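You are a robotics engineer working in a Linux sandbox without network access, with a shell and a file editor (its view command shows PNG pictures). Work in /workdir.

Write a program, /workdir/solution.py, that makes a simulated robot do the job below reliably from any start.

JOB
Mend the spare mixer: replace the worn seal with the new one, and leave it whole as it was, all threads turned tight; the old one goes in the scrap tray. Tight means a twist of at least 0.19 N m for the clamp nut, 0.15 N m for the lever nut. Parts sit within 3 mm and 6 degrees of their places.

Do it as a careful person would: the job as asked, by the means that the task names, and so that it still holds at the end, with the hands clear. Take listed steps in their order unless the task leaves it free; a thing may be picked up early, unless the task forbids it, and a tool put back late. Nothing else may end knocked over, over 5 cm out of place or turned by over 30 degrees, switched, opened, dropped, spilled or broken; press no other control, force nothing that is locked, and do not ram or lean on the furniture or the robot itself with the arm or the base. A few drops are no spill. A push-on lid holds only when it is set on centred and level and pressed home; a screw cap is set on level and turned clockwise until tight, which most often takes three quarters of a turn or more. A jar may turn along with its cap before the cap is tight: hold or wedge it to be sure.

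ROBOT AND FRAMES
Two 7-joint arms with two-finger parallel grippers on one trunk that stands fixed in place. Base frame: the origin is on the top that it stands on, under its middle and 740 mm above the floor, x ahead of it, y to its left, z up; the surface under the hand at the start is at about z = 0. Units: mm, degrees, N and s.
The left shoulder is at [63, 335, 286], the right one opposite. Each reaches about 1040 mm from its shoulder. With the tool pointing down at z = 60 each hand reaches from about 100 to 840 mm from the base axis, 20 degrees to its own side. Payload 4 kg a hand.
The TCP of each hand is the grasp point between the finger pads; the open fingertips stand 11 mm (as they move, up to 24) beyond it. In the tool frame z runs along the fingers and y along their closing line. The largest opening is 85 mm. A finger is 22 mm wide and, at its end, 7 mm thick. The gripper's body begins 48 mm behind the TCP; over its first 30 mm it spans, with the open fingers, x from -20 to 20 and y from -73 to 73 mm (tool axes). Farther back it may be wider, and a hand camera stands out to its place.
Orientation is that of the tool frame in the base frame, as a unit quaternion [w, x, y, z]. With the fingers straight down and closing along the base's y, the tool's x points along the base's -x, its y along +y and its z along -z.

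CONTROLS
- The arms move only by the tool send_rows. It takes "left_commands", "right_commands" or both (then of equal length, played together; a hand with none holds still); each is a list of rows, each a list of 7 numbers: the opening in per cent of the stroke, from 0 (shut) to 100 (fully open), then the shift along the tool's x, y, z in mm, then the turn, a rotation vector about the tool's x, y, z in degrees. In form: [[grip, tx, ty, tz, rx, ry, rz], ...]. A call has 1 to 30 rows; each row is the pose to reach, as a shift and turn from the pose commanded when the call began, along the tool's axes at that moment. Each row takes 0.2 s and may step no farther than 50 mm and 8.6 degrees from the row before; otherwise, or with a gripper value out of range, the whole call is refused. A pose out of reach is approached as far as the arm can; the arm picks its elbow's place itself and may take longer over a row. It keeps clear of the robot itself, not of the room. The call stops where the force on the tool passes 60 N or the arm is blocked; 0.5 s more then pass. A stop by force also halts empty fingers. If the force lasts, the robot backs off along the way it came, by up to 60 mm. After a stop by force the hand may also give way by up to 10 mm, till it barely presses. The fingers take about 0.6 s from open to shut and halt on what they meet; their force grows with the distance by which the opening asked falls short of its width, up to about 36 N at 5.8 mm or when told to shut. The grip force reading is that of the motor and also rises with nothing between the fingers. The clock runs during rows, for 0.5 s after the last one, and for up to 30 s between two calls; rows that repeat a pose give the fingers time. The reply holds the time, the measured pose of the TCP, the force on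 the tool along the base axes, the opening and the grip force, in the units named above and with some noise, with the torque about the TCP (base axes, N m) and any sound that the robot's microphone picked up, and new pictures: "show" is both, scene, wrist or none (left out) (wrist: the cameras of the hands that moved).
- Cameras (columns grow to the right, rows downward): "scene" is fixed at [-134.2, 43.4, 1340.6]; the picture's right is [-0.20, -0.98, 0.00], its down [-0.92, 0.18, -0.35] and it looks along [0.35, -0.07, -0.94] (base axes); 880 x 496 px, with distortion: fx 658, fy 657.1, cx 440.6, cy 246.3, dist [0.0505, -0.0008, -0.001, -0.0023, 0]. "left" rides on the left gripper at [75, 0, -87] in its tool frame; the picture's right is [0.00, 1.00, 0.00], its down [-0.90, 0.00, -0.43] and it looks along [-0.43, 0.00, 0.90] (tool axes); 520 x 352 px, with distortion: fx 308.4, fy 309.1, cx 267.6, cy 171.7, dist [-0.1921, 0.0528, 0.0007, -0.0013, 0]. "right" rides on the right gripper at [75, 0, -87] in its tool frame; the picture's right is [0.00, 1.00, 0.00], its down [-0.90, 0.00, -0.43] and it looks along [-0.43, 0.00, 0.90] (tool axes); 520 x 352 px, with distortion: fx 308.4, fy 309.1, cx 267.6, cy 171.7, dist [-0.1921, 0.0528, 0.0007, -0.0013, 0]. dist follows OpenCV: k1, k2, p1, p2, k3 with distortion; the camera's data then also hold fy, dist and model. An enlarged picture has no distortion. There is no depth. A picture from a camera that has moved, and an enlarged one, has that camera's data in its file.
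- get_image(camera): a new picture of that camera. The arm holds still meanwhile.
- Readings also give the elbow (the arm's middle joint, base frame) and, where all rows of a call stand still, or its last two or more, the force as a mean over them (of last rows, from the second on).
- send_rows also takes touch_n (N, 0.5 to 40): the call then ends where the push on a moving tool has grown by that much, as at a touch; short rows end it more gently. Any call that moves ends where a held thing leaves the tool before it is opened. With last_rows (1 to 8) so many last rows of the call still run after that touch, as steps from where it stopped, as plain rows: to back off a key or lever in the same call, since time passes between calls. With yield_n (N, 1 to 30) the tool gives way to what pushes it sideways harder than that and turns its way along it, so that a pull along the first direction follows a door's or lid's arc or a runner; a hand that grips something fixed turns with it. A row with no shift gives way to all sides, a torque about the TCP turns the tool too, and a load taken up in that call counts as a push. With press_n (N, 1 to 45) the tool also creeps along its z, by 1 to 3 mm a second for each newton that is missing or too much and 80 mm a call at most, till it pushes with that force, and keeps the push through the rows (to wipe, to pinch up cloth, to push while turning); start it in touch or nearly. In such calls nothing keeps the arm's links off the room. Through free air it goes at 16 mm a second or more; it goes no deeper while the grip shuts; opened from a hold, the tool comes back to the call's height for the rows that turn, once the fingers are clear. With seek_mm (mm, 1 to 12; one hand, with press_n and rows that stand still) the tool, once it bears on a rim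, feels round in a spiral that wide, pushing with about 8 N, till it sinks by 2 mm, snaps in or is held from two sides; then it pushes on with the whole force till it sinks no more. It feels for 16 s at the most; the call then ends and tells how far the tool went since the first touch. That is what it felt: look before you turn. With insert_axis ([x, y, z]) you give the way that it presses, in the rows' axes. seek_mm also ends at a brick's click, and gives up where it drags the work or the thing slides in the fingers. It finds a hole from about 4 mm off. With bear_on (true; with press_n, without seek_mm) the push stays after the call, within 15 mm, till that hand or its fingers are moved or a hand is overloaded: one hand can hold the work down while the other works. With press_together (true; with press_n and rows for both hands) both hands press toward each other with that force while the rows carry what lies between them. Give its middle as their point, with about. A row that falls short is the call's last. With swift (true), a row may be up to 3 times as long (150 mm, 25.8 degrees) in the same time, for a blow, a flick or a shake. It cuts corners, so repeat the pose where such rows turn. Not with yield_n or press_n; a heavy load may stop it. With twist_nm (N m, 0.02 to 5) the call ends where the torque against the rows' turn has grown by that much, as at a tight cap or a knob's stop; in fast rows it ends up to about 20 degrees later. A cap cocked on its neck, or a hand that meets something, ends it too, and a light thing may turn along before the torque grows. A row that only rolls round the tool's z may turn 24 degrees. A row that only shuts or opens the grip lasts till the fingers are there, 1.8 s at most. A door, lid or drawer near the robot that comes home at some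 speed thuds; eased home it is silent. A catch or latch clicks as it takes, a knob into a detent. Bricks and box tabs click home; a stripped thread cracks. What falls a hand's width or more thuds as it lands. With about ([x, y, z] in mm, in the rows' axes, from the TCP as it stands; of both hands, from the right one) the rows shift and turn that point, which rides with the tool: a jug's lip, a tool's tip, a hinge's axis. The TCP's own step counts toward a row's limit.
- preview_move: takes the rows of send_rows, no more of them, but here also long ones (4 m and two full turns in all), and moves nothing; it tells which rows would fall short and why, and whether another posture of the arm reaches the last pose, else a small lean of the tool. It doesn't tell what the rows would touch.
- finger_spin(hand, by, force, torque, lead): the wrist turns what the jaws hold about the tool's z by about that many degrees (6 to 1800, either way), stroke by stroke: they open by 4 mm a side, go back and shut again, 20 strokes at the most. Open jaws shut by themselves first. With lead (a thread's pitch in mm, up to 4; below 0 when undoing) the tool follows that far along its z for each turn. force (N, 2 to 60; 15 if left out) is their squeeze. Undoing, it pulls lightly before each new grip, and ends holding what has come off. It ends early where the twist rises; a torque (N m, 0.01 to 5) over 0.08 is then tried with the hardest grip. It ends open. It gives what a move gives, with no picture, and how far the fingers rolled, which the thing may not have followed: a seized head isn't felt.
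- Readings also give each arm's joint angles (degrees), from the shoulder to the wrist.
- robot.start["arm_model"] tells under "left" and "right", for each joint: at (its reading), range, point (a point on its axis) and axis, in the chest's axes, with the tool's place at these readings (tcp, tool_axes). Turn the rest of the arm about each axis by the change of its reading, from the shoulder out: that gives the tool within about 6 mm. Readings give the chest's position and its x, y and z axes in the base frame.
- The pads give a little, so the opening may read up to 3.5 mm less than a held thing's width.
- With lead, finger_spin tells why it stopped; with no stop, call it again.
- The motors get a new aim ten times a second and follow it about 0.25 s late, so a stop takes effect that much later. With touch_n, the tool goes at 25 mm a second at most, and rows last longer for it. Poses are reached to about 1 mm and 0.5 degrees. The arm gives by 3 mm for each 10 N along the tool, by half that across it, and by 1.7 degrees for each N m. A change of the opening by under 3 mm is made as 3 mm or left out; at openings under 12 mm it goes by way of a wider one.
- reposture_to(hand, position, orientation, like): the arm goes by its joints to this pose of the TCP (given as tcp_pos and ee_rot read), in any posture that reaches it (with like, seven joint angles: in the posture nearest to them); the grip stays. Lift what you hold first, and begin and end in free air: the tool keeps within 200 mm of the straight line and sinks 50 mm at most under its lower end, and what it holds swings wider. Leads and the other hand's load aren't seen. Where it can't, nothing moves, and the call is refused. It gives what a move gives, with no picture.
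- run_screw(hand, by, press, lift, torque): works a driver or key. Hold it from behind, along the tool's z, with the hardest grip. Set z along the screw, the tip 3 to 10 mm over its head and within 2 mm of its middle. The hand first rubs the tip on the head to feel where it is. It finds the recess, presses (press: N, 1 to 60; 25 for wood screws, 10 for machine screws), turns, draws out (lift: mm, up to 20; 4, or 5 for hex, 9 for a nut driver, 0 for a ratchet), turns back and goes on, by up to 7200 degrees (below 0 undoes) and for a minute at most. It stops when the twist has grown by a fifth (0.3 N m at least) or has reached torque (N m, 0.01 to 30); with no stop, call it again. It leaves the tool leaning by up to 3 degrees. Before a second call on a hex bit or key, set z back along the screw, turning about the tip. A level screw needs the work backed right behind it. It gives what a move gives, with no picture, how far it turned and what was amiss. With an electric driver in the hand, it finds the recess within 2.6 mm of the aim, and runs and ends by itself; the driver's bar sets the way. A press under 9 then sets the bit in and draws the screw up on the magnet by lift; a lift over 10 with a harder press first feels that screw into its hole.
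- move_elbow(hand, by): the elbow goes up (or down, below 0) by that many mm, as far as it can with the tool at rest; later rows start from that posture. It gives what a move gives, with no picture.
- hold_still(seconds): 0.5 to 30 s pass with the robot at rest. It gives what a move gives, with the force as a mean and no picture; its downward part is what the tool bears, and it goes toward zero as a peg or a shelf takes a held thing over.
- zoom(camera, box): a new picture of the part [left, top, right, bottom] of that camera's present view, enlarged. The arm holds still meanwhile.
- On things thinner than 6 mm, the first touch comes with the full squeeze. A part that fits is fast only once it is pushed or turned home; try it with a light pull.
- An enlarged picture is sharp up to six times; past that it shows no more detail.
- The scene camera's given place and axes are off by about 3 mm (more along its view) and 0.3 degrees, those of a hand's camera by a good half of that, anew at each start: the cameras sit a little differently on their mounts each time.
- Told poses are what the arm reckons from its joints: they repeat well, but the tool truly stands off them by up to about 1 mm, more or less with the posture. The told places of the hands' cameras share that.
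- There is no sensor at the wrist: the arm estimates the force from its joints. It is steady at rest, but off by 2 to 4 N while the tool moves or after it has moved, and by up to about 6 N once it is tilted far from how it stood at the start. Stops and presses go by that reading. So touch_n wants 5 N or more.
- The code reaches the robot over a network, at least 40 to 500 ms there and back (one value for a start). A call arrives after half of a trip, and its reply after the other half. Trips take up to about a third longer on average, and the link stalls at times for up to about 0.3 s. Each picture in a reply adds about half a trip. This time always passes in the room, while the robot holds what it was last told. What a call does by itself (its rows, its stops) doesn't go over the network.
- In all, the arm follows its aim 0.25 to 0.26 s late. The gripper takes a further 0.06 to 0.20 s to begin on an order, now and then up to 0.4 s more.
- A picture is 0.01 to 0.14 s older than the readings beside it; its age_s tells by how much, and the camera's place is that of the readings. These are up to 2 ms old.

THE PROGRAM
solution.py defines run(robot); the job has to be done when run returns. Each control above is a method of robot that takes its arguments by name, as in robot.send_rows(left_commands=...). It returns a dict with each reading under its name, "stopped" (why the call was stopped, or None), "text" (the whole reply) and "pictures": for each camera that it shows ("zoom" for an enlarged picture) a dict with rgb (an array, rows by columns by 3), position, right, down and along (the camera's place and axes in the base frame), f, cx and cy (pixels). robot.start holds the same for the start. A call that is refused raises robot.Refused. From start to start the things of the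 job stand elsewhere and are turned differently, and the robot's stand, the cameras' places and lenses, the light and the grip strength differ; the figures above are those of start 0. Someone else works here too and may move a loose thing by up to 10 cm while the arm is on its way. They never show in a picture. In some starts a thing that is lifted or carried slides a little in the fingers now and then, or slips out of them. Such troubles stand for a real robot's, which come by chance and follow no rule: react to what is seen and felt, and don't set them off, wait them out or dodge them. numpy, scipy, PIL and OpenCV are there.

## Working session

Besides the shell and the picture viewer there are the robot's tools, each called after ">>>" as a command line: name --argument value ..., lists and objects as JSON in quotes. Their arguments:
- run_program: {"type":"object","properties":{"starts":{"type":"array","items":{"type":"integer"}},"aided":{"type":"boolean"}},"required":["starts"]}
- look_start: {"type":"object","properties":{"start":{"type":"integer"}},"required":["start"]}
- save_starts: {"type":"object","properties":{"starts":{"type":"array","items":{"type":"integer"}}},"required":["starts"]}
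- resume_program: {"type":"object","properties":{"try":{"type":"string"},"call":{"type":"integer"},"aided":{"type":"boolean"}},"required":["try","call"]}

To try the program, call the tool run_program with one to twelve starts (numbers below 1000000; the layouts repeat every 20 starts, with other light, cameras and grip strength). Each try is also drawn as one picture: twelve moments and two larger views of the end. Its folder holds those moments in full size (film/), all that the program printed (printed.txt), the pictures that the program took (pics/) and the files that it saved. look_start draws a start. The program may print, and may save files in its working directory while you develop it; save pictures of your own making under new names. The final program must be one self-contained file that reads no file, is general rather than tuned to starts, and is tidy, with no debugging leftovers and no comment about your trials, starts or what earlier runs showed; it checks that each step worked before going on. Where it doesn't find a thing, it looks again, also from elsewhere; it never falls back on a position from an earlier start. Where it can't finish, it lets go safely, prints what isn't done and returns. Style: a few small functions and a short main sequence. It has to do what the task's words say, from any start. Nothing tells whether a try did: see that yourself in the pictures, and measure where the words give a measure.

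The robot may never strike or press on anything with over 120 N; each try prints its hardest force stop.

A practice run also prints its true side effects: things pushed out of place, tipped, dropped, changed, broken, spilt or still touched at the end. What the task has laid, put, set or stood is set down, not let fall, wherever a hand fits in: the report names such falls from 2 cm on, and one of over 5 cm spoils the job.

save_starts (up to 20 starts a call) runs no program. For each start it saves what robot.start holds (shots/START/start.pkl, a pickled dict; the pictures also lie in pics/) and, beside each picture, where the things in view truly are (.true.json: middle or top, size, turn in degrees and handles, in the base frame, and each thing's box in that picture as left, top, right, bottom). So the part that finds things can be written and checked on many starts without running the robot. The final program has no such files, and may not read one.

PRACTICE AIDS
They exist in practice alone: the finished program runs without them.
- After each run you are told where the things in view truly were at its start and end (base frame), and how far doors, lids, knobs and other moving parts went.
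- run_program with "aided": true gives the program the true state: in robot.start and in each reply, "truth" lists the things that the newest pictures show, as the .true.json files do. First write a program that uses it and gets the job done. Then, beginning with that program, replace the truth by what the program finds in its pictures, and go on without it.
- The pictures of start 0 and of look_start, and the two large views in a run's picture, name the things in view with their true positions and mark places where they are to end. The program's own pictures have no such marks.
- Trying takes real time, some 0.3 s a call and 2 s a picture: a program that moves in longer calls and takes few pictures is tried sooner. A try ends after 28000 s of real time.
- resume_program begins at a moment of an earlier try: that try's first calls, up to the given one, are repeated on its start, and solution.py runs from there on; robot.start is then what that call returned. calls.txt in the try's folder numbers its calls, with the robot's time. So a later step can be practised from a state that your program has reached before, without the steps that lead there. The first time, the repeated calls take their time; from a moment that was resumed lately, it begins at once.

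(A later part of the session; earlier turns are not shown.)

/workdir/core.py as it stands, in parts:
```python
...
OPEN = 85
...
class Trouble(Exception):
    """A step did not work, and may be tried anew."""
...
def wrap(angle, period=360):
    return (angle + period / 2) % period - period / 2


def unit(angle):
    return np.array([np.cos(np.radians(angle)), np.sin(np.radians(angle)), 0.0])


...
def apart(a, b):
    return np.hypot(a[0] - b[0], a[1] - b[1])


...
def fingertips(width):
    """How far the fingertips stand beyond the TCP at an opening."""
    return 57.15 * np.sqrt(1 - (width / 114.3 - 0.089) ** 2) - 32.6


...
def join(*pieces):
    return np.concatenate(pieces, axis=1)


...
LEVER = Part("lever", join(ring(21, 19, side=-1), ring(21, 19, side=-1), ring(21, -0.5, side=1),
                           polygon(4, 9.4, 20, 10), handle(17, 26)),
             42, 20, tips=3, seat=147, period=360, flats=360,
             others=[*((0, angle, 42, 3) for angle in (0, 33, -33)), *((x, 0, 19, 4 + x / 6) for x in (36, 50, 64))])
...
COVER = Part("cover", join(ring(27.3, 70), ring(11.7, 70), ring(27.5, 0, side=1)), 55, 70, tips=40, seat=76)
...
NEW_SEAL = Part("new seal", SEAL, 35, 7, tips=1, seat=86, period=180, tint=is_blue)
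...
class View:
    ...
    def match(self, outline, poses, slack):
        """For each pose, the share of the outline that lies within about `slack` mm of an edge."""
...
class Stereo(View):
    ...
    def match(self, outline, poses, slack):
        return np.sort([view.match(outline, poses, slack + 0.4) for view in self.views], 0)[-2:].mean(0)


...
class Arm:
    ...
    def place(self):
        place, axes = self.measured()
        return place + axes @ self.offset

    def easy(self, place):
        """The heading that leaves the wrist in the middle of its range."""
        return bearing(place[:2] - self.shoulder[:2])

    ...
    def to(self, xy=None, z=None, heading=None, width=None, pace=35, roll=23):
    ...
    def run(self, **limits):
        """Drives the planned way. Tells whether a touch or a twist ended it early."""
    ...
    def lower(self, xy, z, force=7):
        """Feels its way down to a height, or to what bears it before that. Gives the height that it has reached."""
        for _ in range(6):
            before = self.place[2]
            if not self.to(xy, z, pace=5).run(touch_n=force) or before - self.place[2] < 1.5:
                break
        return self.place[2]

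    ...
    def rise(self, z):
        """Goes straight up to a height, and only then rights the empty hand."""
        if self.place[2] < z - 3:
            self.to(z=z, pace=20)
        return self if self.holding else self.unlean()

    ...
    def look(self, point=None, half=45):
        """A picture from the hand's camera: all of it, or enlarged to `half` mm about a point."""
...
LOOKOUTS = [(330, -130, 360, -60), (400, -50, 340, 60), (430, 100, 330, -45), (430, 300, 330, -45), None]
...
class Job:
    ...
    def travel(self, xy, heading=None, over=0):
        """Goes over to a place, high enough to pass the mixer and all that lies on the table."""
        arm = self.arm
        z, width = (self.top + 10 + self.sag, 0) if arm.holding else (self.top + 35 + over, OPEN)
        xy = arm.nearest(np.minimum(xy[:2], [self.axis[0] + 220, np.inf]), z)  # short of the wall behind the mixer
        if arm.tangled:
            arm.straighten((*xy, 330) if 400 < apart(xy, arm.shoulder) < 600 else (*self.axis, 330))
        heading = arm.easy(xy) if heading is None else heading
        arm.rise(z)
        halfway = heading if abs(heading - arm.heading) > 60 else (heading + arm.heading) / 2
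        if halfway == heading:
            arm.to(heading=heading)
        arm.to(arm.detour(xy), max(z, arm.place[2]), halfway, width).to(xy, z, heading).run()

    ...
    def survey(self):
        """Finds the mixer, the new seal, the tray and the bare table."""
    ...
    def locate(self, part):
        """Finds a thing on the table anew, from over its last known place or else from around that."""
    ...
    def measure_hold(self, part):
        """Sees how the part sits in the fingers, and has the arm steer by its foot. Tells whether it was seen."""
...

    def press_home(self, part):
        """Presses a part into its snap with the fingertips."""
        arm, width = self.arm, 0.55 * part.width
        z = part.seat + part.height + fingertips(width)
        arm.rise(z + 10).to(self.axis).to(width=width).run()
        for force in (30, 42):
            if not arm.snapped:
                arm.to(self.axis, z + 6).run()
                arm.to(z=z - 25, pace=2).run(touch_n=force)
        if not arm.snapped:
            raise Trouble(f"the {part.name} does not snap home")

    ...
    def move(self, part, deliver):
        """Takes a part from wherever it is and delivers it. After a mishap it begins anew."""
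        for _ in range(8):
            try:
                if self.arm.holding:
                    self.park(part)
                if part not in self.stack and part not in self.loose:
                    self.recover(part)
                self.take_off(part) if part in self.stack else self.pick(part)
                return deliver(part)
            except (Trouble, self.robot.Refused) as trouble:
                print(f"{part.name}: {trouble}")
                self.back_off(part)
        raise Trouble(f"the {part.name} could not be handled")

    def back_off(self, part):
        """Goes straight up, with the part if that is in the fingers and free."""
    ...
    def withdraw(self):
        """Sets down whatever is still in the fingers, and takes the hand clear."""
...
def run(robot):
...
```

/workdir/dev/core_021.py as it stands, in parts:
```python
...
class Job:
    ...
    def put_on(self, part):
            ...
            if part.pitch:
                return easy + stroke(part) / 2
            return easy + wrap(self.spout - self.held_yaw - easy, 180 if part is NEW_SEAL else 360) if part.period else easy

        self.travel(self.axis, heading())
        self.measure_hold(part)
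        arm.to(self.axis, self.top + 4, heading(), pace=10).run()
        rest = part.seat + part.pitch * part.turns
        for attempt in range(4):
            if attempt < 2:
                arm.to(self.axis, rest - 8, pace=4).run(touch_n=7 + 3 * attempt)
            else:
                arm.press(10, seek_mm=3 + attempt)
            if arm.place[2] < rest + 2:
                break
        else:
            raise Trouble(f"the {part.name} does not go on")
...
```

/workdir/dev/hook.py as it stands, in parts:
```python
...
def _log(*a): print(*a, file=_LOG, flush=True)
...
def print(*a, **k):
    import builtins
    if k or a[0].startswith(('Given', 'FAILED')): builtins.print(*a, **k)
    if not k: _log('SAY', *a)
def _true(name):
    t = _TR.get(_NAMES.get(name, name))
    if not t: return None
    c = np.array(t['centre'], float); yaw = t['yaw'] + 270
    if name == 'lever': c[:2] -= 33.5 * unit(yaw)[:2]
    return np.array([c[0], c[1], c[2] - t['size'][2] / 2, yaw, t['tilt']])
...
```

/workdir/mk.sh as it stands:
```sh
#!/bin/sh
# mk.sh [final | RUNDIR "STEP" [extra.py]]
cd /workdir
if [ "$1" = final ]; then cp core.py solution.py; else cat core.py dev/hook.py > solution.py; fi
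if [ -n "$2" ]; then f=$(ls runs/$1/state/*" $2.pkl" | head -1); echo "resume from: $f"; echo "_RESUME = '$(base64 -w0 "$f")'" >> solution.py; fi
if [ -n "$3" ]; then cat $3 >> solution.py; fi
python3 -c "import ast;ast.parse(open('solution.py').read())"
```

View /tmp/m.png

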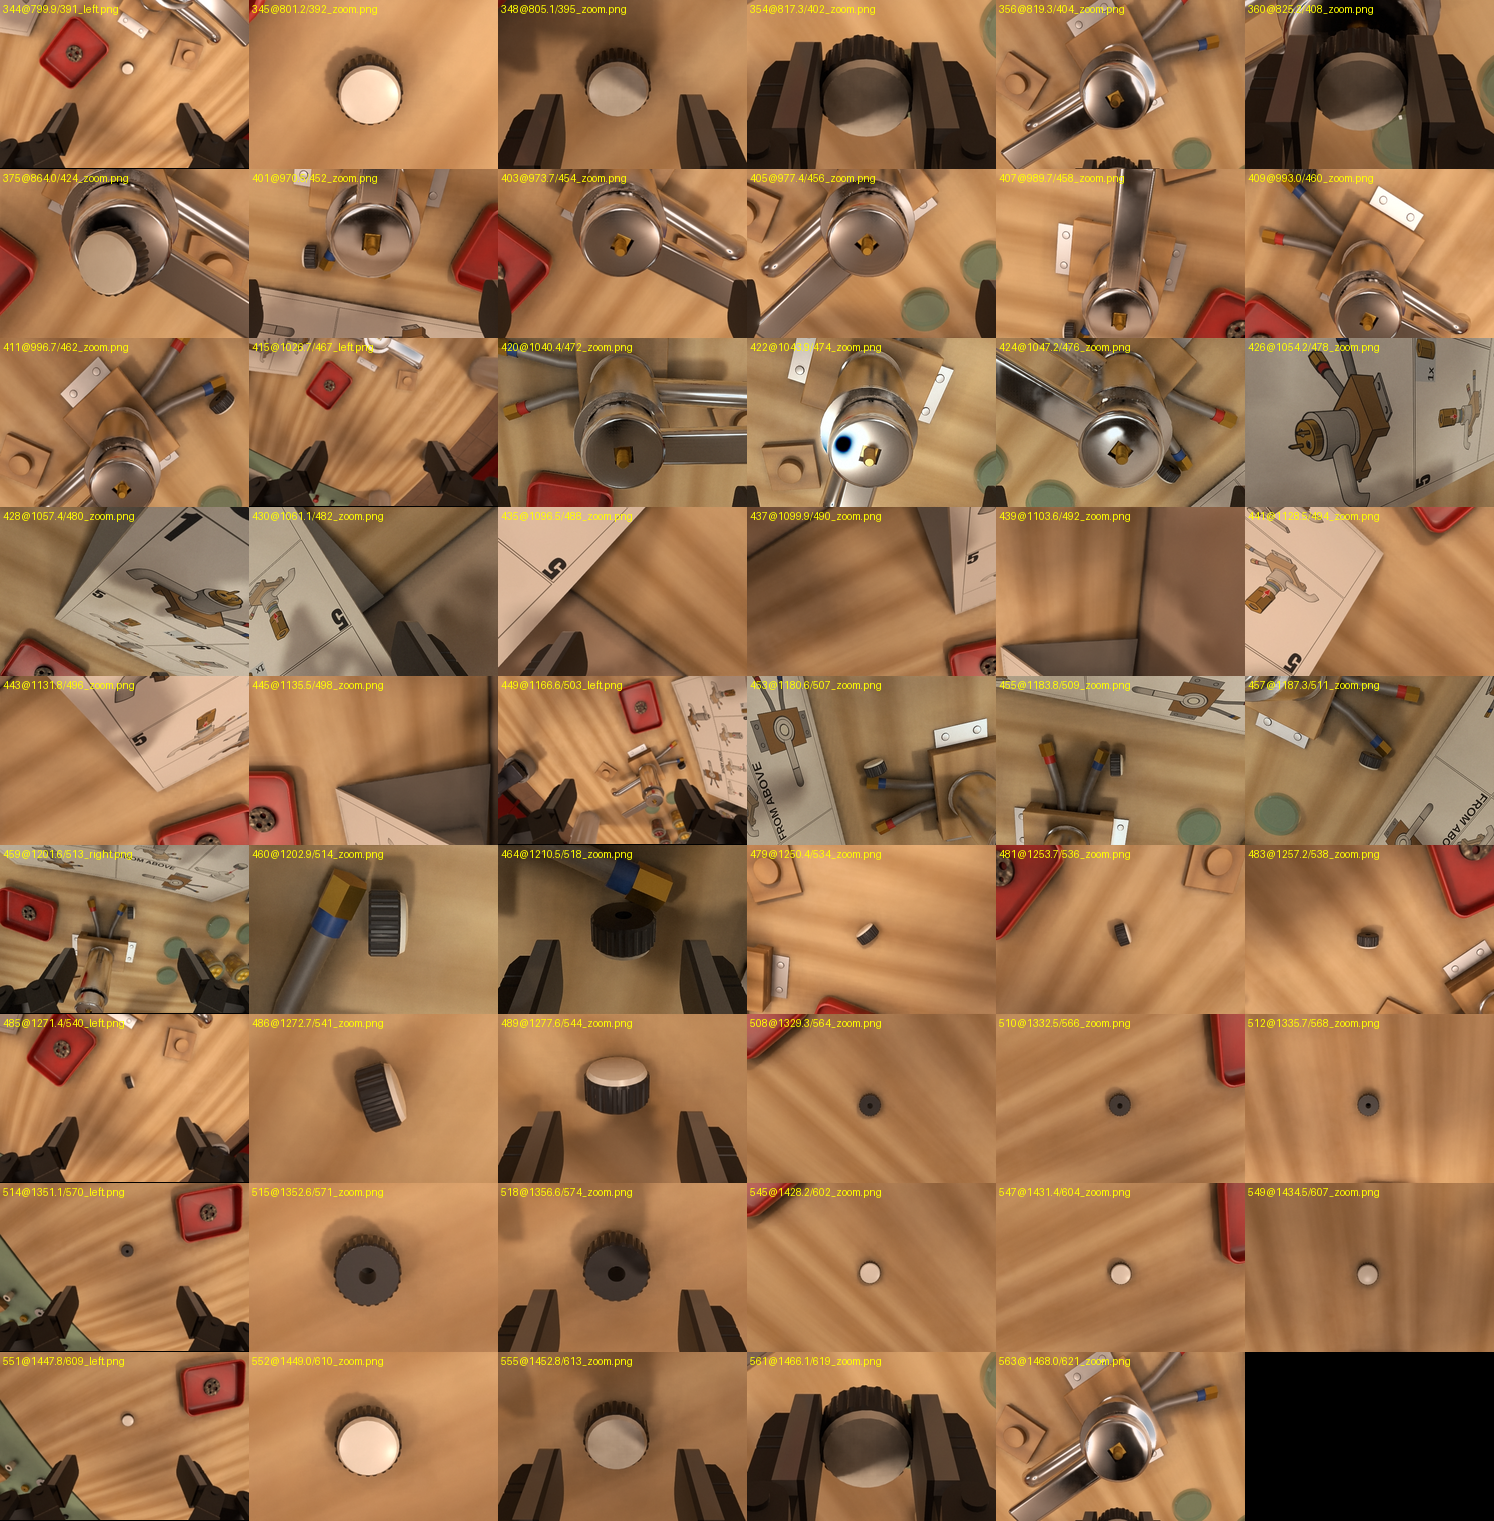

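```bash
cd /workdir && python3 - <<'E'
import re,glob,collections
C=collections.Counter(); ex=[]
for f in sorted(sum((glob.glob(f'runs/{r}_*/log.txt') for r in ('026','027','028','029','030','035','036','040','041','046')),[])):
    t=open(f).read()
    for m in re.finditer(r'== put_on ([a-z ]+) t=.*?(?=\n== (?:move|back_off|centre|put_on)|\nEND)',t,re.S):
        s=m[0]; n=s.count('seek_mm'); C[m[1],min(n,2)]+=1
        if m[1]=='lever nut' and n: ex.append((f,s))
print(sorted(C.items()))
for f,s in ex[:3]:
    print(f); print('\n'.join(l[:210] for l in s.split('\n')[2:22]))
E
```

```text
[(('cartridge', 0), 47), (('cartridge', 1), 22), (('cartridge', 2), 11), (('clamp nut', 0), 61), (('clamp nut', 1), 2), (('cover', 0), 57), (('cover', 1), 2), (('lever', 0), 58), (('lever', 1), 1), (('lever', 2), 1), (('lever nut', 0), 56), (('lever nut', 1), 7), (('new seal', 0), 61), (('new seal', 1), 15), (('new seal', 2), 1), (('thrust ring', 0), 65), (('thrust ring', 2), 5)]
runs/026_start205/log.txt
  FIND 372 measure_hold lever nut [0.81, 0.81, 0.76] [ -0.    1.6 -25.9 -30.    0.3   1.7] err=[-1.2 -0.3  0. ] 0.0 tilt=1.0 0.3s
  FIND 372 measure_hold lever nut [0.75] [  0.8   1.7 -25.4 -30.    0.4   0. ] err=[-0.9  0.5  0.5] 0.0 tilt=1.0 0.1s
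   >> 1.50 times; it has an f, cx and cy of its own
  FIND 373 put_on cover [0.41, 0.4, 0.21] [ 376.9 -121.4   76.   179.4    0.     0. ] err=[-2.1 -1.4  0. ] 0.0 tilt=0.0 0.5s
[374] t=856.6 put_on l  p=[377.9, -122.6, 213.3] F=[-0.4, -0.4, -1.9] Mz=0.27 w=25.6 gf=38.5 j=[79, 43, 50, 72, -32, 78, -96] 
[375] t=858.5 slide_on l {'touch_n': 8} p=[378.2, -123.0, 201.3] F=[-0.1, -0.6, -0.6] Mz=0.05 w=25.6 gf=38.8 j=[79, 43, 49, 73, -32, 76, -96] STOP stopped in row 5 (left hand): the force on the tool changed by 
[376] t=860.0 slide_on l {'touch_n': 8} p=[378.2, -123.0, 201.3] F=[-0.2, 0.1, -0.2] Mz=0.23 w=25.6 gf=38.8 j=[79, 43, 49, 73, -32, 76, -96] STOP stopped in row 3 (left hand): the force on the tool changed by a
   >> 3.25 times; it has an f, cx and cy of its own
  FIND 377 measure_hold lever nut [0.87, 0.86, 0.67] [ -0.3   1.1 -25.8 -30.    0.3   1.9] err=[-1.8 -0.9 -1. ] 0.0 tilt=0.0 0.5s
  FIND 377 measure_hold lever nut [0.78] [  0.5   1.2 -25.4 -30.    0.5   0. ] err=[-1.5 -0.1 -0.6] 0.0 tilt=0.0 0.2s
[378] t=878.3 slide_on l {'press_n': 10, 'seek_mm': 5} p=[378.2, -122.4, 197.5] F=[1.5, 1.4, 6.5] Mz=0.12 w=25.2 gf=39.3 j=[79, 43, 48, 74, -31, 75, -97] 
   >> left joints allow a turn about the tool's z of: [330.0, -90.0]
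   >> the left tool went since the first touch: [-0.5, 0.4, -3.8]
== screw_on lever nut t=878.3 call=378
[379] t=883.9 screw_on l {'twist_nm': 0.5} p=[377.5, -120.5, 196.8] F=[3.3, 0.4, 6.1] Mz=0.26 w=25.2 gf=38.5 j=[57, 38, 4, 72, -3, 70, 55] 
[380] t=886.5 screw_on l {'twist_nm': 0.5} p=[377.4, -120.5, 196.6] F=[2.5, 0.4, 4.6] Mz=0.19 w=25.2 gf=38.4 j=[48, 38, -11, 72, 7, 70, 113] 
[381] t=888.2 release l  p=[377.4, -120.5, 196.6] F=[-0.4, 0.2, -0.7] Mz=0.18 w=39.2 gf=0.0 j=[48, 38, -11, 72, 7, 70, 113] 
[382] t=889.2 screw_on l  p=[374.8, -120.3, 192.5] F=[-0.4, 0.7, -0.4] Mz=0.24 w=39.2 gf=0.2 j=[48, 39, -11, 72, 7, 69, 114] 
[383] t=893.7 screw_on l  p=[374.1, -120.3, 193.5] F=[-0.2, -1.2, -1.0] Mz=0.23 w=39.2 gf=0.0 j=[88, 56, 78, 74, -54, 89, -83] 
[384] t=895.3 close_on l  p=[375.4, -120.6, 194.1] F=[2.6, -1.0, -1.3] Mz=0.16 w=25.2 gf=39.0 j=[88, 56, 78, 75, -54, 89, -83] 
runs/028_start225/log.txt
  FIND 362 measure_hold lever nut [0.86, 0.86, 0.68] [  1.2   0.2 -26.    0.1  -0.2   1.9] err=[ 0.8  0.4 -0.3] 0.0 tilt=0.0 0.5s
  FIND 362 measure_hold lever nut [0.79] [  1.6   0.2 -26.1   0.1  -0.5   0. ] err=[ 1.1  0.8 -0.4] 0.0 tilt=0.0 0.1s
   >> 1.51 times; it has an f, cx and cy of its own
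  FIND 363 put_on cover [0.52, 0.52, 0.52] [ 379.4 -119.4   76.   179.3    0.     0. ] err=[0.4 0.6 0. ] 0.0 tilt=0.0 0.6s
[364] t=857.4 put_on l  p=[378.9, -120.9, 213.6] F=[0.1, 1.1, -0.3] Mz=0.11 w=25.2 gf=45.1 j=[75, 41, 40, 71, -26, 76, -101] 
[365] t=859.4 slide_on l {'touch_n': 8} p=[379.7, -122.0, 202.3] F=[2.9, 1.4, 1.0] Mz=0.05 w=25.2 gf=44.6 j=[75, 41, 40, 72, -26, 75, -100] STOP stopped in row 5 (left hand): the force on the tool changed by as
[366] t=860.8 slide_on l {'touch_n': 8} p=[379.3, -121.1, 201.9] F=[2.1, 2.3, 0.6] Mz=0.0 w=25.2 gf=45.1 j=[75, 41, 40, 72, -26, 75, -100] STOP stopped in row 3 (left hand): the force on the tool changed by as 
   >> 3.24 times; it has an f, cx and cy of its own
  FIND 367 measure_hold lever nut [0.88, 0.88, 0.71] [  1.5   0.3 -26.1   0.1   0.1   1.6] err=[0.4 1.5 0.3] 0.0 tilt=1.0 0.1s
  FIND 367 measure_hold lever nut [0.8] [  2.    0.3 -26.1   0.1  -0.2   0. ] err=[0.7 1.9 0.3] 0.0 tilt=1.0 0.0s
[368] t=879.1 slide_on l {'press_n': 10, 'seek_mm': 5} p=[379.2, -121.8, 198.9] F=[2.2, 2.2, 6.1] Mz=-0.01 w=25.2 gf=45.0 j=[74, 41, 38, 73, -25, 73, -102] 
   >> left joints allow a turn about the tool's z of: [330.0, -90.0]
   >> the left tool went since the first touch: [-0.4, -0.8, -0.3]
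== screw_on lever nut t=879.1 call=368
[369] t=885.0 screw_on l {'twist_nm': 0.5} p=[378.8, -117.9, 198.3] F=[2.7, 0.2, 6.0] Mz=0.07 w=25.2 gf=45.1 j=[52, 37, -3, 73, 2, 69, 52] 
[370] t=887.9 screw_on l {'twist_nm': 0.5} p=[380.3, -119.6, 197.8] F=[1.5, 1.8, 5.4] Mz=0.09 w=25.2 gf=44.9 j=[43, 39, -20, 72, 13, 70, 109] 
[371] t=889.8 release l  p=[380.1, -119.7, 197.8] F=[1.3, 2.0, -0.7] Mz=0.06 w=39.3 gf=0.0 j=[43, 39, -20, 72, 13, 70, 109] 
[372] t=890.9 screw_on l  p=[380.1, -119.1, 194.1] F=[1.0, 1.8, -0.2] Mz=0.02 w=39.3 gf=0.1 j=[43, 40, -20, 71, 13, 70, 109] 
[373] t=895.4 screw_on l  p=[377.3, -118.7, 194.9] F=[1.3, 0.4, -0.3] Mz=0.07 w=39.3 gf=0.2 j=[87, 53, 72, 74, -49, 86, -85] 
[374] t=896.6 close_on l  p=[377.7, -118.0, 194.6] F=[2.2, 2.8, 0.2] Mz=0.05 w=25.2 gf=44.8 j=[87, 53, 72, 75, -49, 85, -85] 
runs/029_start239/log.txt
   >> 3.25 times; it has an f, cx and cy of its own
  FIND 412 measure_hold lever nut [0.83, 0.83, 0.65] [  1.3   1.6 -25.7  -0.1   0.    2. ] err=[-1.1  1.2 -0.2] 0.0 tilt=1.0 0.1s
  FIND 412 measure_hold lever nut [0.74] [  2.1   1.6 -25.5  -0.1  -0.1   0. ] err=[-0.7  1.9  0. ] 0.0 tilt=1.0 0.0s
   >> 1.50 times; it has an f, cx and cy of its own
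  FIND 413 put_on cover [0.45, 0.45, 0.25] [ 378.5 -219.1   76.   179.5    0.     0. ] err=[-0.5  0.9  0. ] 0.0 tilt=0.0 0.3s
[414] t=882.8 put_on l  p=[378.1, -222.1, 214.0] F=[1.0, -0.5, -0.4] Mz=0.01 w=25.2 gf=33.0 j=[78, 56, 56, 46, -44, 92, -100] 
[415] t=884.5 slide_on l {'touch_n': 8} p=[378.8, -222.2, 201.4] F=[1.1, -0.2, 0.3] Mz=0.06 w=25.2 gf=32.8 j=[78, 57, 56, 48, -44, 90, -99] STOP stopped in row 5 (left hand): the force on the tool changed by as
[416] t=885.9 slide_on l {'touch_n': 8} p=[379.0, -222.1, 201.4] F=[1.0, -0.4, 1.2] Mz=-0.06 w=25.2 gf=33.0 j=[78, 56, 56, 48, -44, 90, -99] STOP stopped in row 3 (left hand): the force on the tool changed by a
   >> 3.24 times; it has an f, cx and cy of its own
  FIND 417 measure_hold lever nut [0.84, 0.83, 0.68] [  1.9   1.1 -25.4  -0.1   0.    1.9] err=[-0.9  1.  -0.5] 0.0 tilt=0.0 0.1s
  FIND 417 measure_hold lever nut [0.74] [  2.4   1.4 -25.5  -0.1   0.9   0. ] err=[-0.9  1.6 -0.6] 0.0 tilt=0.0 0.0s
[418] t=903.6 slide_on l {'press_n': 10, 'seek_mm': 5} p=[380.3, -221.2, 197.2] F=[-1.5, 0.5, 6.0] Mz=-0.04 w=25.2 gf=32.6 j=[77, 56, 53, 48, -42, 90, -100] 
   >> left joints allow a turn about the tool's z of: [300.0, -80.0]
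   >> the left tool went since the first touch: [1.3, 1.0, -4.3]
== screw_on lever nut t=903.6 call=418
[419] t=909.1 screw_on l {'twist_nm': 0.5} p=[379.6, -217.5, 196.3] F=[-0.8, -1.5, 5.2] Mz=0.07 w=25.2 gf=33.0 j=[67, 51, 21, 48, -16, 82, 63] 
[420] t=911.6 screw_on l {'twist_nm': 0.5} p=[381.0, -219.3, 196.0] F=[-0.7, 0.8, 5.5] Mz=-0.06 w=25.2 gf=33.0 j=[62, 51, 8, 46, -5, 82, 123] 
[421] t=913.1 release l  p=[380.9, -219.4, 195.8] F=[0.7, 1.5, -0.5] Mz=-0.07 w=39.2 gf=0.0 j=[62, 51, 8, 46, -5, 82, 123] 
[422] t=913.9 screw_on l  p=[382.7, -217.3, 192.5] F=[0.5, -0.6, -0.9] Mz=0.01 w=39.2 gf=0.0 j=[62, 50, 8, 48, -5, 81, 123] 
[423] t=919.4 screw_on l  p=[378.7, -218.3, 192.6] F=[-0.3, 0.4, -0.6] Mz=0.07 w=39.2 gf=0.1 j=[75, 53, 42, 50, -32, 85, -38] 
```

```bash
cd /workdir && python3 - <<'E'
import re,glob,collections,numpy as np
REST={'lever nut':173.1,'lever':147,'cover':76,'clamp nut':83,'thrust ring':129,'cartridge':93,'new seal':86}
D=collections.defaultdict(list)
for f in sorted(sum((glob.glob(f'runs/{r}_*/log.txt') for r in ('026','027','028','029','030','035','036','040','041','046')),[])):
    t=open(f).read()
    for m in re.finditer(r'== put_on ([a-z ]+) t=.*?(?=\n== (?:move|back_off|centre|put_on)|\nEND)',t,re.S):
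        off=None; z=None; seq=[]
        for l in m[0].split('\n'):
            a=re.match(rf'  FIND \d+ measure_hold {m[1]} \[[^\]]*\] \[([^\]]*)\]',l)
            if a:
                off=float(a[1].split()[2])
                if seq: seq[-1][2]=round(z+off-REST[m[1]],1)
            a=re.match(r'\[\d+\] t=\S+ slide_on . (\{.*?\}) p=\[([^\]]*)\]',l)
            if a and off is not None:
                z=float(a[2].split(',')[2]); k='S' if 'seek' in a[1] else 'L'; v=round(z+off-REST[m[1]],1)
                if seq and seq[-1][0]==k=='L': seq.pop()
                seq.append([k,v,None])
        if seq: D[m[1]].append(seq)
for p,S in D.items():
    print('##',p)
    print(' direct:',sorted(s[0][2] if s[0][2] is not None else s[0][1] for s in S if len(s)==1))
    print(' sought:',sorted((s[0][2] if s[0][2] is not None else s[0][1],s[1][2] if s[1][2] is not None else s[1][1]) for s in S if len(s)>1))
E
```

```text
## new seal
 direct: [-0.6, -0.6, -0.5, -0.5, -0.4, -0.4, -0.4, -0.3, -0.3, -0.3, -0.3, -0.2, -0.2, -0.1, -0.1, -0.1, -0.1, -0.1, -0.1, -0.1, 0.0, 0.0, 0.0, 0.0, 0.0, 0.0, 0.1, 0.1, 0.2, 0.2, 0.2, 0.2, 0.2, 0.2, 0.2, 0.3, 0.3, 0.3, 0.3, 0.3, 0.3, 0.4, 0.6, 0.7, 0.8, 0.9, 1.3]
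 sought: [(3.9, -0.1), (9.4, -0.1), (10.1, -0.7), (10.5, -0.2), (10.6, 5.6), (10.8, -0.2), (11.1, -0.4), (11.4, 9.6), (12.1, -0.5), (12.2, 1.4), (12.5, -0.5), (12.5, -0.1), (12.7, 1.8), (12.9, 0.0), (12.9, 0.1), (14.1, 1.7)]
## cartridge
 direct: [-2.2, -1.3, -0.4, -0.3, -0.3, -0.3, -0.3, -0.2, -0.2, -0.1, -0.1, -0.1, -0.1, 0.0, 0.0, 0.0, 0.0, -0.0, 0.1, 0.1, 0.1, 0.1, 0.1, 0.1, 0.2, 0.2, 0.2, 0.2, 0.2, 0.3, 0.4, 0.4, 0.5, 1.9, 2.2]
 sought: [(3.3, 3.4), (3.4, -2.9), (4.0, -0.2), (4.1, 0.3), (4.2, -0.1), (4.4, -0.0), (4.6, -0.4), (4.6, 0.2), (4.6, 0.3), (4.7, -0.2), (4.8, -0.4), (4.8, 0.2), (4.9, 0.2), (5.1, -0.1), (5.3, 0.1), (5.3, 0.3), (5.4, 0.6), (5.7, -0.1), (5.8, 5.6), (5.9, -0.1), (5.9, 0.1), (5.9, 0.2), (5.9, 0.5), (5.9, 5.8), (5.9, 5.9), (6.0, -0.0), (6.0, 5.9), (6.1, 6.0), (6.1, 6.0), (6.2, 6.3), (6.3, 5.9), (6.4, 6.2), (7.0, 6.8)]
## thrust ring
 direct: [-1.3, -1.1, -0.6, -0.5, -0.5, -0.5, -0.5, -0.5, -0.4, -0.4, -0.4, -0.4, -0.4, -0.4, -0.4, -0.4, -0.4, -0.4, -0.3, -0.3, -0.3, -0.3, -0.3, -0.3, -0.2, -0.2, -0.2, -0.2, -0.2, -0.2, -0.2, -0.2, -0.2, -0.2, -0.1, -0.1, -0.1, -0.1, -0.1, -0.1, -0.1, -0.1, -0.1, -0.1, -0.1, -0.1, -0.1, 0.0, 0.0, 0.1, 0.2, 0.2, 0.2, 0.3, 1.9]
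 sought: [(40.8, 38.4), (41.0, 38.5), (41.0, 38.8), (41.3, 38.1), (41.3, 38.9)]
## clamp nut
 direct: [-1.4, -1.3, -1.3, -1.2, -1.0, -0.9, -0.8, -0.8, -0.8, -0.8, -0.7, -0.7, -0.7, -0.7, -0.6, -0.6, -0.6, -0.6, -0.6, -0.6, -0.5, -0.5, -0.5, -0.5, -0.5, -0.5, -0.5, -0.5, -0.5, -0.5, -0.4, -0.4, -0.4, -0.4, -0.4, -0.4, -0.4, -0.4, -0.4, -0.4, -0.4, -0.4, -0.3, -0.3, -0.3, -0.3, -0.3, -0.3, -0.3, -0.2, -0.2, -0.2]
 sought: [(3.1, -0.9), (3.2, -0.4)]
## cover
 direct: [0.5, 0.9, 1.0, 1.0, 1.1, 1.1, 1.1, 1.1, 1.2, 1.2, 1.2, 1.2, 1.2, 1.2, 1.2, 1.2, 1.2, 1.2, 1.2, 1.2, 1.3, 1.3, 1.3, 1.3, 1.3, 1.3, 1.3, 1.3, 1.4, 1.4, 1.4, 1.4, 1.4, 1.4, 1.4, 1.4, 1.4, 1.5, 1.5, 1.5, 1.5, 1.5, 1.5, 1.6, 1.6, 1.6, 1.6, 1.6, 1.6, 1.7, 1.7]
 sought: [(61.3, 1.2), (62.0, 1.3)]
## lever
 direct: [-0.6, -0.3, -0.3, -0.3, -0.2, -0.2, -0.2, -0.2, -0.1, -0.1, -0.1, -0.1, 0.0, 0.0, 0.0, 0.0, 0.0, 0.0, 0.0, 0.0, 0.0, 0.0, 0.1, 0.1, 0.1, 0.1, 0.1, 0.1, 0.1, 0.1, 0.1, 0.2, 0.2, 0.2, 0.2, 0.3, 0.3, 0.3, 0.3, 0.5, 0.6, 0.9, 1.2, 1.4, 1.5, 1.6, 1.7, 1.9, 2.1, 2.3, 2.4]
 sought: [(2.7, 2.8), (31.0, 1.6)]
## lever nut
 direct: [-1.8, -1.7, -1.3, -1.0, -0.9, -0.8, -0.6, -0.6, -0.5, -0.5, -0.4, -0.4, -0.4, -0.4, -0.4, -0.4, -0.3, -0.3, -0.3, -0.3, -0.3, -0.2, -0.2, -0.2, -0.2, -0.2, -0.1, -0.1, -0.1, -0.1, -0.1, -0.1, -0.1, -0.1, 0.0, 0.0, 0.0, 0.0, 0.0, 0.0, 0.0, 0.0, 0.0, 0.1, 0.1, 0.2, 0.2, 2.4, 2.4]
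 sought: [(2.7, -0.3), (2.8, -1.4), (2.8, -1.0), (2.8, -0.8), (2.9, -1.0), (2.9, -0.7), (3.4, -0.8)]
```

```bash
cd /workdir && python3 - <<'E'
s=open('core.py').read()
old=s[s.index('        arm = self.arm\n        if arm.place[2] > part.rest + 2 or'):s.index('    def press_home')]
new='''        arm, leeway = self.arm, 1.3 if part.pitch else 5.5 if part in (COVER, LEVER) else 2.5
        if arm.place[2] > part.rest + min(leeway, 2) or apart(arm.place, aim) > 5:
            self.measure_hold(part)
        return arm.place[2] < part.rest + leeway and apart(arm.place, aim) < 7

'''
s=s.replace(old,new)
old='''After a mishap it begins anew."""
        for _ in range(8):'''
assert old in s; s=s.replace(old,old.replace('for _ in','for attempt in'))
old='''                self.back_off(part)
        raise Trouble(f"the {part.name} could not be handled")'''
new='''                self.back_off(part)
                if attempt % 2:  # its pose may be misjudged, so it is sought afresh
                    self.loose.pop(part, None)
        raise Trouble(f"the {part.name} could not be handled")'''
assert old in s; s=s.replace(old,new)
open('core.py','w').write(s)
E
diff dev/core_047.py core.py
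cat > dev/x_knock.py <<'E'

_LIMIT = 700
def _run(robot):
    job = Job(robot); job.survey(); arm = job.arm
    rng = np.random.default_rng(int(job.views[LOOKOUTS[0]].rgb.sum()))
    pose = job.loose[NEW_SEAL].copy(); angle = arm.easy(pose) + rng.uniform(0, 360); way = unit(angle); far = rng.uniform(18, 34)
    job.travel(pose[:3] - 35 * way, arm.easy(pose) + wrap(angle + 90 - arm.easy(pose), 180))
    arm.to(None, 90, width=0).run(); arm.to(None, 20.5 + fingertips(0), pace=10).run()
    arm.to(pose[:3] + (far - 25) * way, pace=8).run(); arm.rise(150).to(width=OPEN).run(); arm.look()
    _log('KNOCKED', _true('new seal'), pose)
    job.move(NEW_SEAL, job.park); job.locate(NEW_SEAL); job.withdraw()
E
./mk.sh "" "" dev/x_knock.py
```

```text
1044,1045c1044,1045
<         arm = self.arm
<         if arm.place[2] > part.rest + 2 or apart(arm.place, aim) > 5:
---
>         arm, leeway = self.arm, 1.3 if part.pitch else 5.5 if part in (COVER, LEVER) else 2.5
>         if arm.place[2] > part.rest + min(leeway, 2) or apart(arm.place, aim) > 5:
1047c1047
<         return arm.place[2] < part.rest + 2.5 + 3 * (part in (COVER, LEVER)) and apart(arm.place, aim) < 7
---
>         return arm.place[2] < part.rest + leeway and apart(arm.place, aim) < 7
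1229c1229
<         for _ in range(8):
---
>         for attempt in range(8):
1239a1240,1241
>                 if attempt % 2:  # its pose may be misjudged, so it is sought afresh
>                     self.loose.pop(part, None)
```

>>> run_program --starts '[16,2,5,6,9,13,14,15]' --aided true

```text
start 16: the program ran to its end; ended at 257 s after 111 calls; force stops 0; side effects: none; picture: runs/048_start16/film.png
truly, at the start (base frame, mm): new seal middle [243.0, 73.0, 22.0], turned -56.0 degrees; mixer lever middle [346.0, -20.0, 162.0], turned -90.0 degrees; chrome cover middle [379.0, -20.0, 111.0], turned -90.0 degrees; lever nut middle [379.0, -20.0, 174.0], turned -90.0 degrees; scrap tray top [438.0, 214.0, 4.0], turned -73.0 degrees; glass lid middle [319.0, -195.0, 7.0], turned -90.0 degrees; yellow plum jar middle [389.0, -280.0, 35.0], turned -90.0 degrees; glass lid middle [409.0, -190.0, 7.0], turned -90.0 degrees; cherry jar middle [299.0, -285.0, 35.0], turned -90.0 degrees; scrap tray middle [438.0, 214.0, 13.0], turned -73.0 degrees; seal stand middle [243.0, 73.0, 9.0], turned 124.0 degrees; spare mixer leaflet middle [637.0, -20.0, 133.0], turned -92.0 degrees; glass lid middle [479.0, -280.0, 7.0], turned -90.0 degrees; yellow plum jar middle [384.0, -370.0, 35.0], turned -90.0 degrees; cherry jar middle [294.0, -375.0, 35.0], turned -90.0 degrees
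truly, at the end (base frame, mm): new seal middle [342.0, 112.0, 4.0], turned 6.0 degrees; mixer lever middle [346.0, -20.0, 162.0], turned -90.0 degrees; chrome cover middle [379.0, -20.0, 111.0], turned -90.0 degrees; lever nut middle [379.0, -20.0, 174.0], turned -90.0 degrees; scrap tray top [438.0, 214.0, 4.0], turned -73.0 degrees; seal stand middle [243.0, 73.0, 9.0], turned 124.0 degrees; scrap tray middle [438.0, 214.0, 13.0], turned -73.0 degrees; spare mixer leaflet middle [637.0, -20.0, 133.0], turned -92.0 degrees; preserving rack middle [389.0, -540.0, 15.0], turned -90.0 degrees; glass lid middle [409.0, -190.0, 7.0], turned -90.0 degrees; cherry jar middle [294.0, -375.0, 35.0], turned -90.0 degrees; glass lid middle [319.0, -195.0, 7.0], turned -90.0 degrees; yellow plum jar middle [384.0, -370.0, 35.0], turned -90.0 degrees

start 2: the program ran to its end; ended at 309 s after 117 calls; force stops 0; side effects: none; picture: runs/048_start2/film.png
truly, at the start (base frame, mm): new seal middle [217.0, 153.0, 22.0], turned -83.0 degrees; mixer lever middle [296.0, -20.0, 162.0], turned -90.0 degrees; chrome cover middle [329.0, -20.0, 111.0], turned -90.0 degrees; lever nut middle [329.0, -20.0, 174.0], turned -90.0 degrees; scrap tray top [393.0, 211.0, 4.0], turned -68.0 degrees; glass lid middle [359.0, -190.0, 7.0], turned -90.0 degrees; yellow plum jar middle [339.0, -280.0, 35.0], turned -90.0 degrees; spare mixer leaflet middle [585.0, 7.0, 133.0], turned -89.0 degrees; glass lid middle [269.0, -195.0, 7.0], turned -90.0 degrees; cherry jar middle [249.0, -285.0, 35.0], turned -90.0 degrees; glass lid middle [429.0, -280.0, 7.0], turned -90.0 degrees; yellow plum jar middle [334.0, -370.0, 35.0], turned -90.0 degrees
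truly, at the end (base frame, mm): new seal middle [381.0, 90.0, 4.0], turned -56.0 degrees; mixer lever middle [296.0, -20.0, 162.0], turned -90.0 degrees; chrome cover middle [329.0, -20.0, 111.0], turned -90.0 degrees; lever nut middle [329.0, -20.0, 174.0], turned -90.0 degrees; scrap tray top [393.0, 211.0, 4.0], turned -68.0 degrees; spare mixer leaflet middle [585.0, 7.0, 133.0], turned -89.0 degrees; scrap tray middle [393.0, 211.0, 13.0], turned -68.0 degrees; seal stand middle [218.0, 153.0, 9.0], turned 97.0 degrees; glass lid middle [359.0, -190.0, 7.0], turned -90.0 degrees

start 5: the program ran to its end; ended at 185 s after 108 calls; force stops 0; side effects: none; picture: runs/048_start5/film.png
truly, at the start (base frame, mm): new seal middle [329.0, 37.0, 22.0], turned -53.0 degrees; mixer lever middle [346.0, -120.0, 162.0], turned -90.0 degrees; chrome cover middle [379.0, -120.0, 111.0], turned -90.0 degrees; lever nut middle [379.0, -120.0, 174.0], turned -90.0 degrees; scrap tray top [466.0, 68.0, 4.0], turned -120.0 degrees; yellow plum jar middle [389.0, -380.0, 35.0], turned -90.0 degrees; glass lid middle [409.0, -290.0, 7.0], turned -90.0 degrees; seal stand middle [329.0, 37.0, 9.0], turned 127.0 degrees; cherry jar middle [299.0, -385.0, 35.0], turned -90.0 degrees; glass lid middle [319.0, -295.0, 7.0], turned -90.0 degrees; scrap tray middle [466.0, 68.0, 13.0], turned -120.0 degrees; glass lid middle [479.0, -380.0, 7.0], turned -90.0 degrees; yellow plum jar middle [384.0, -470.0, 35.0], turned -90.0 degrees; spare mixer leaflet middle [653.0, -137.0, 133.0], turned -90.0 degrees; cherry jar middle [294.0, -475.0, 35.0], turned -90.0 degrees; glass lid middle [474.0, -475.0, 7.0], turned -90.0 degrees
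truly, at the end (base frame, mm): new seal middle [240.0, 10.0, 4.0], turned -134.0 degrees; mixer lever middle [346.0, -120.0, 162.0], turned -90.0 degrees; chrome cover middle [379.0, -120.0, 111.0], turned -90.0 degrees; scrap tray top [466.0, 68.0, 4.0], turned -120.0 degrees; seal stand middle [330.0, 38.0, 9.0], turned 127.0 degrees; cherry jar middle [294.0, -475.0, 35.0], turned -90.0 degrees; preserving rack middle [389.0, -640.0, 15.0], turned -90.0 degrees; yellow plum jar middle [384.0, -470.0, 35.0], turned -90.0 degrees; scrap tray middle [466.0, 68.0, 13.0], turned -120.0 degrees; cherry jar middle [299.0, -385.0, 35.0], turned -90.0 degrees; glass lid middle [319.0, -295.0, 7.0], turned -90.0 degrees; yellow plum jar middle [389.0, -380.0, 35.0], turned -90.0 degrees; glass lid middle [474.0, -475.0, 7.0], turned -90.0 degrees; glass lid middle [409.0, -290.0, 7.0], turned -90.0 degrees

start 6: the program ran to its end; ended at 203 s after 99 calls; force stops 0; side effects: none; picture: runs/048_start6/film.png
truly, at the start (base frame, mm): new seal middle [302.0, 83.0, 22.0], turned -97.0 degrees; mixer lever middle [296.0, -70.0, 162.0], turned -90.0 degrees; chrome cover middle [329.0, -70.0, 111.0], turned -90.0 degrees; lever nut middle [329.0, -70.0, 174.0], turned -90.0 degrees; scrap tray top [413.0, 168.0, 4.0], turned -94.0 degrees; seal stand middle [302.0, 83.0, 9.0], turned 83.0 degrees; scrap tray middle [413.0, 168.0, 13.0], turned -94.0 degrees; glass lid middle [359.0, -240.0, 7.0], turned -90.0 degrees; yellow plum jar middle [339.0, -330.0, 35.0], turned -90.0 degrees; spare mixer leaflet middle [597.0, -98.0, 133.0], turned -90.0 degrees; glass lid middle [269.0, -245.0, 7.0], turned -90.0 degrees; cherry jar middle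 [249.0, -335.0, 35.0], turned -90.0 degrees
truly, at the end (base frame, mm): new seal middle [399.0, 59.0, 4.0], turned -105.0 degrees; mixer lever middle [296.0, -70.0, 162.0], turned -90.0 degrees; chrome cover middle [329.0, -70.0, 111.0], turned -90.0 degrees; lever nut middle [329.0, -70.0, 174.0], turned -90.0 degrees; scrap tray top [413.0, 168.0, 4.0], turned -94.0 degrees; spare mixer leaflet middle [597.0, -98.0, 133.0], turned -90.0 degrees; scrap tray middle [413.0, 168.0, 13.0], turned -94.0 degrees; seal stand middle [302.0, 84.0, 9.0], turned 83.0 degrees; preserving rack middle [339.0, -590.0, 15.0], turned -90.0 degrees; cherry jar middle [244.0, -425.0, 35.0], turned -90.0 degrees; yellow plum jar middle [334.0, -420.0, 35.0], turned -90.0 degrees; preserving leaflet middle [596.0, -590.0, 133.0], turned -90.0 degrees; glass lid middle [359.0, -240.0, 7.0], turned -90.0 degrees; glass lid middle [424.0, -425.0, 7.0], turned -90.0 degrees; glass lid middle [269.0, -245.0, 7.0], turned -90.0 degrees

start 9: the program ran to its end; ended at 615 s after 187 calls; force stops 0; side effects: none; picture: runs/048_start9/film.png
truly, at the start (base frame, mm): new seal middle [306.0, 39.0, 22.0], turned -108.0 degrees; mixer lever middle [346.0, -120.0, 162.0], turned -90.0 degrees; chrome cover middle [379.0, -120.0, 111.0], turned -90.0 degrees; lever nut middle [379.0, -120.0, 174.0], turned -90.0 degrees; scrap tray top [448.0, 125.0, 4.0], turned -105.0 degrees; scrap tray middle [448.0, 125.0, 13.0], turned -105.0 degrees; seal stand middle [306.0, 39.0, 9.0], turned 72.0 degrees
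truly, at the end (base frame, mm): new seal middle [277.0, 52.0, 12.0], turned -108.0 degrees; mixer lever middle [346.0, -120.0, 162.0], turned -90.0 degrees; chrome cover middle [379.0, -120.0, 111.0], turned -90.0 degrees; lever nut middle [379.0, -120.0, 174.0], turned -90.0 degrees; scrap tray top [448.0, 125.0, 4.0], turned -105.0 degrees; seal stand middle [303.0, 41.0, 9.0], turned 72.0 degrees; scrap tray middle [448.0, 125.0, 13.0], turned -105.0 degrees; cherry jar middle [294.0, -475.0, 35.0], turned -90.0 degrees; preserving rack middle [389.0, -640.0, 15.0], turned -90.0 degrees; yellow plum jar middle [384.0, -470.0, 35.0], turned -90.0 degrees; cherry jar middle [299.0, -385.0, 35.0], turned -90.0 degrees; glass lid middle [319.0, -295.0, 7.0], turned -90.0 degrees; spare mixer leaflet middle [636.0, -148.0, 133.0], turned -88.0 degrees; yellow plum jar middle [389.0, -380.0, 35.0], turned -90.0 degrees; glass lid middle [409.0, -290.0, 7.0], turned -90.0 degrees; glass lid middle [474.0, -475.0, 7.0], turned -90.0 degrees
FAILED <run_path>.Trouble: the new seal could not be handled

start 13: the program ran to its end; ended at 218 s after 95 calls; force stops 0; side effects: none; picture: runs/048_start13/film.png
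truly, at the start (base frame, mm): new seal middle [235.0, 108.0, 22.0], turned -110.0 degrees; mixer lever middle [246.0, -70.0, 162.0], turned -90.0 degrees; chrome cover middle [279.0, -70.0, 111.0], turned -90.0 degrees; lever nut middle [279.0, -70.0, 174.0], turned -90.0 degrees; scrap tray top [363.0, 102.0, 4.0], turned -84.0 degrees; scrap tray middle [363.0, 102.0, 13.0], turned -84.0 degrees; spare mixer leaflet middle [543.0, -45.0, 133.0], turned -89.0 degrees; seal stand middle [235.0, 108.0, 9.0], turned 70.0 degrees; glass lid middle [309.0, -240.0, 7.0], turned -90.0 degrees; yellow plum jar middle [289.0, -330.0, 35.0], turned -90.0 degrees; glass lid middle [219.0, -245.0, 7.0], turned -90.0 degrees
truly, at the end (base frame, mm): new seal middle [421.0, 270.0, 4.0], turned 174.0 degrees; mixer lever middle [246.0, -70.0, 162.0], turned -90.0 degrees; chrome cover middle [279.0, -70.0, 111.0], turned -90.0 degrees; lever nut middle [279.0, -70.0, 174.0], turned -90.0 degrees; scrap tray top [363.0, 102.0, 4.0], turned -84.0 degrees; scrap tray middle [363.0, 102.0, 13.0], turned -84.0 degrees; preserving rack middle [289.0, -590.0, 15.0], turned -90.0 degrees; preserving leaflet middle [546.0, -590.0, 133.0], turned -90.0 degrees; yellow plum jar middle [284.0, -420.0, 35.0], turned -90.0 degrees; spare mixer leaflet middle [543.0, -45.0, 133.0], turned -89.0 degrees; cherry jar middle [194.0, -425.0, 35.0], turned -90.0 degrees; seal stand middle [233.0, 107.0, 9.0], turned 70.0 degrees; glass lid middle [374.0, -425.0, 7.0], turned -90.0 degrees

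start 14: the program ran to its end; ended at 228 s after 99 calls; force stops 0; side effects: none; picture: runs/048_start14/film.png
truly, at the start (base frame, mm): new seal middle [303.0, 46.0, 22.0], turned -127.0 degrees; mixer lever middle [346.0, -70.0, 162.0], turned -90.0 degrees; chrome cover middle [379.0, -70.0, 111.0], turned -90.0 degrees; lever nut middle [379.0, -70.0, 174.0], turned -90.0 degrees; scrap tray top [461.0, 96.0, 4.0], turned -97.0 degrees; seal stand middle [303.0, 46.0, 9.0], turned 53.0 degrees; scrap tray middle [461.0, 96.0, 13.0], turned -97.0 degrees; glass lid middle [319.0, -245.0, 7.0], turned -90.0 degrees; glass lid middle [409.0, -240.0, 7.0], turned -90.0 degrees; yellow plum jar middle [389.0, -330.0, 35.0], turned -90.0 degrees; cherry jar middle [299.0, -335.0, 35.0], turned -90.0 degrees
truly, at the end (base frame, mm): new seal middle [371.0, 140.0, 4.0], turned 139.0 degrees; mixer lever middle [346.0, -70.0, 162.0], turned -90.0 degrees; chrome cover middle [379.0, -70.0, 111.0], turned -90.0 degrees; lever nut middle [379.0, -70.0, 174.0], turned -90.0 degrees; scrap tray top [461.0, 96.0, 4.0], turned -97.0 degrees; scrap tray middle [461.0, 96.0, 13.0], turned -97.0 degrees; seal stand middle [302.0, 46.0, 9.0], turned 53.0 degrees; preserving rack middle [389.0, -590.0, 15.0], turned -90.0 degrees; cherry jar middle [294.0, -425.0, 35.0], turned -90.0 degrees; yellow plum jar middle [384.0, -420.0, 35.0], turned -90.0 degrees; spare mixer leaflet middle [646.0, -127.0, 133.0], turned -91.0 degrees; cherry jar middle [299.0, -335.0, 35.0], turned -90.0 degrees

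start 15: the program ran to its end; ended at 450 s after 162 calls; force stops 0; side effects: none; picture: runs/048_start15/film.png
truly, at the start (base frame, mm): new seal middle [280.0, 62.0, 22.0], turned -126.0 degrees; mixer lever middle [346.0, -120.0, 162.0], turned -90.0 degrees; chrome cover middle [379.0, -120.0, 111.0], turned -90.0 degrees; lever nut middle [379.0, -120.0, 174.0], turned -90.0 degrees; scrap tray top [441.0, 117.0, 4.0], turned -108.0 degrees; yellow plum jar middle [389.0, -380.0, 35.0], turned -90.0 degrees; cherry jar middle [299.0, -385.0, 35.0], turned -90.0 degrees; glass lid middle [409.0, -290.0, 7.0], turned -90.0 degrees; glass lid middle [319.0, -295.0, 7.0], turned -90.0 degrees; yellow plum jar middle [384.0, -470.0, 35.0], turned -90.0 degrees; glass lid middle [479.0, -380.0, 7.0], turned -90.0 degrees; scrap tray middle [441.0, 117.0, 13.0], turned -108.0 degrees; cherry jar middle [294.0, -475.0, 35.0], turned -90.0 degrees; seal stand middle [280.0, 62.0, 9.0], turned 54.0 degrees; spare mixer leaflet middle [639.0, -133.0, 133.0], turned -89.0 degrees; glass lid middle [474.0, -475.0, 7.0], turned -90.0 degrees
truly, at the end (base frame, mm): new seal middle [253.0, 73.0, 12.0], turned -126.0 degrees; mixer lever middle [346.0, -120.0, 162.0], turned -90.0 degrees; chrome cover middle [379.0, -120.0, 111.0], turned -90.0 degrees; seal stand middle [279.0, 62.0, 9.0], turned 54.0 degrees; scrap tray middle [441.0, 117.0, 13.0], turned -108.0 degrees; cherry jar middle [294.0, -475.0, 35.0], turned -90.0 degrees; preserving rack middle [389.0, -640.0, 15.0], turned -90.0 degrees; yellow plum jar middle [384.0, -470.0, 35.0], turned -90.0 degrees; cherry jar middle [299.0, -385.0, 35.0], turned -90.0 degrees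; yellow plum jar middle [389.0, -380.0, 35.0], turned -90.0 degrees; glass lid middle [474.0, -475.0, 7.0], turned -90.0 degrees
FAILED <run_path>.Trouble: the new seal could not be handled
```

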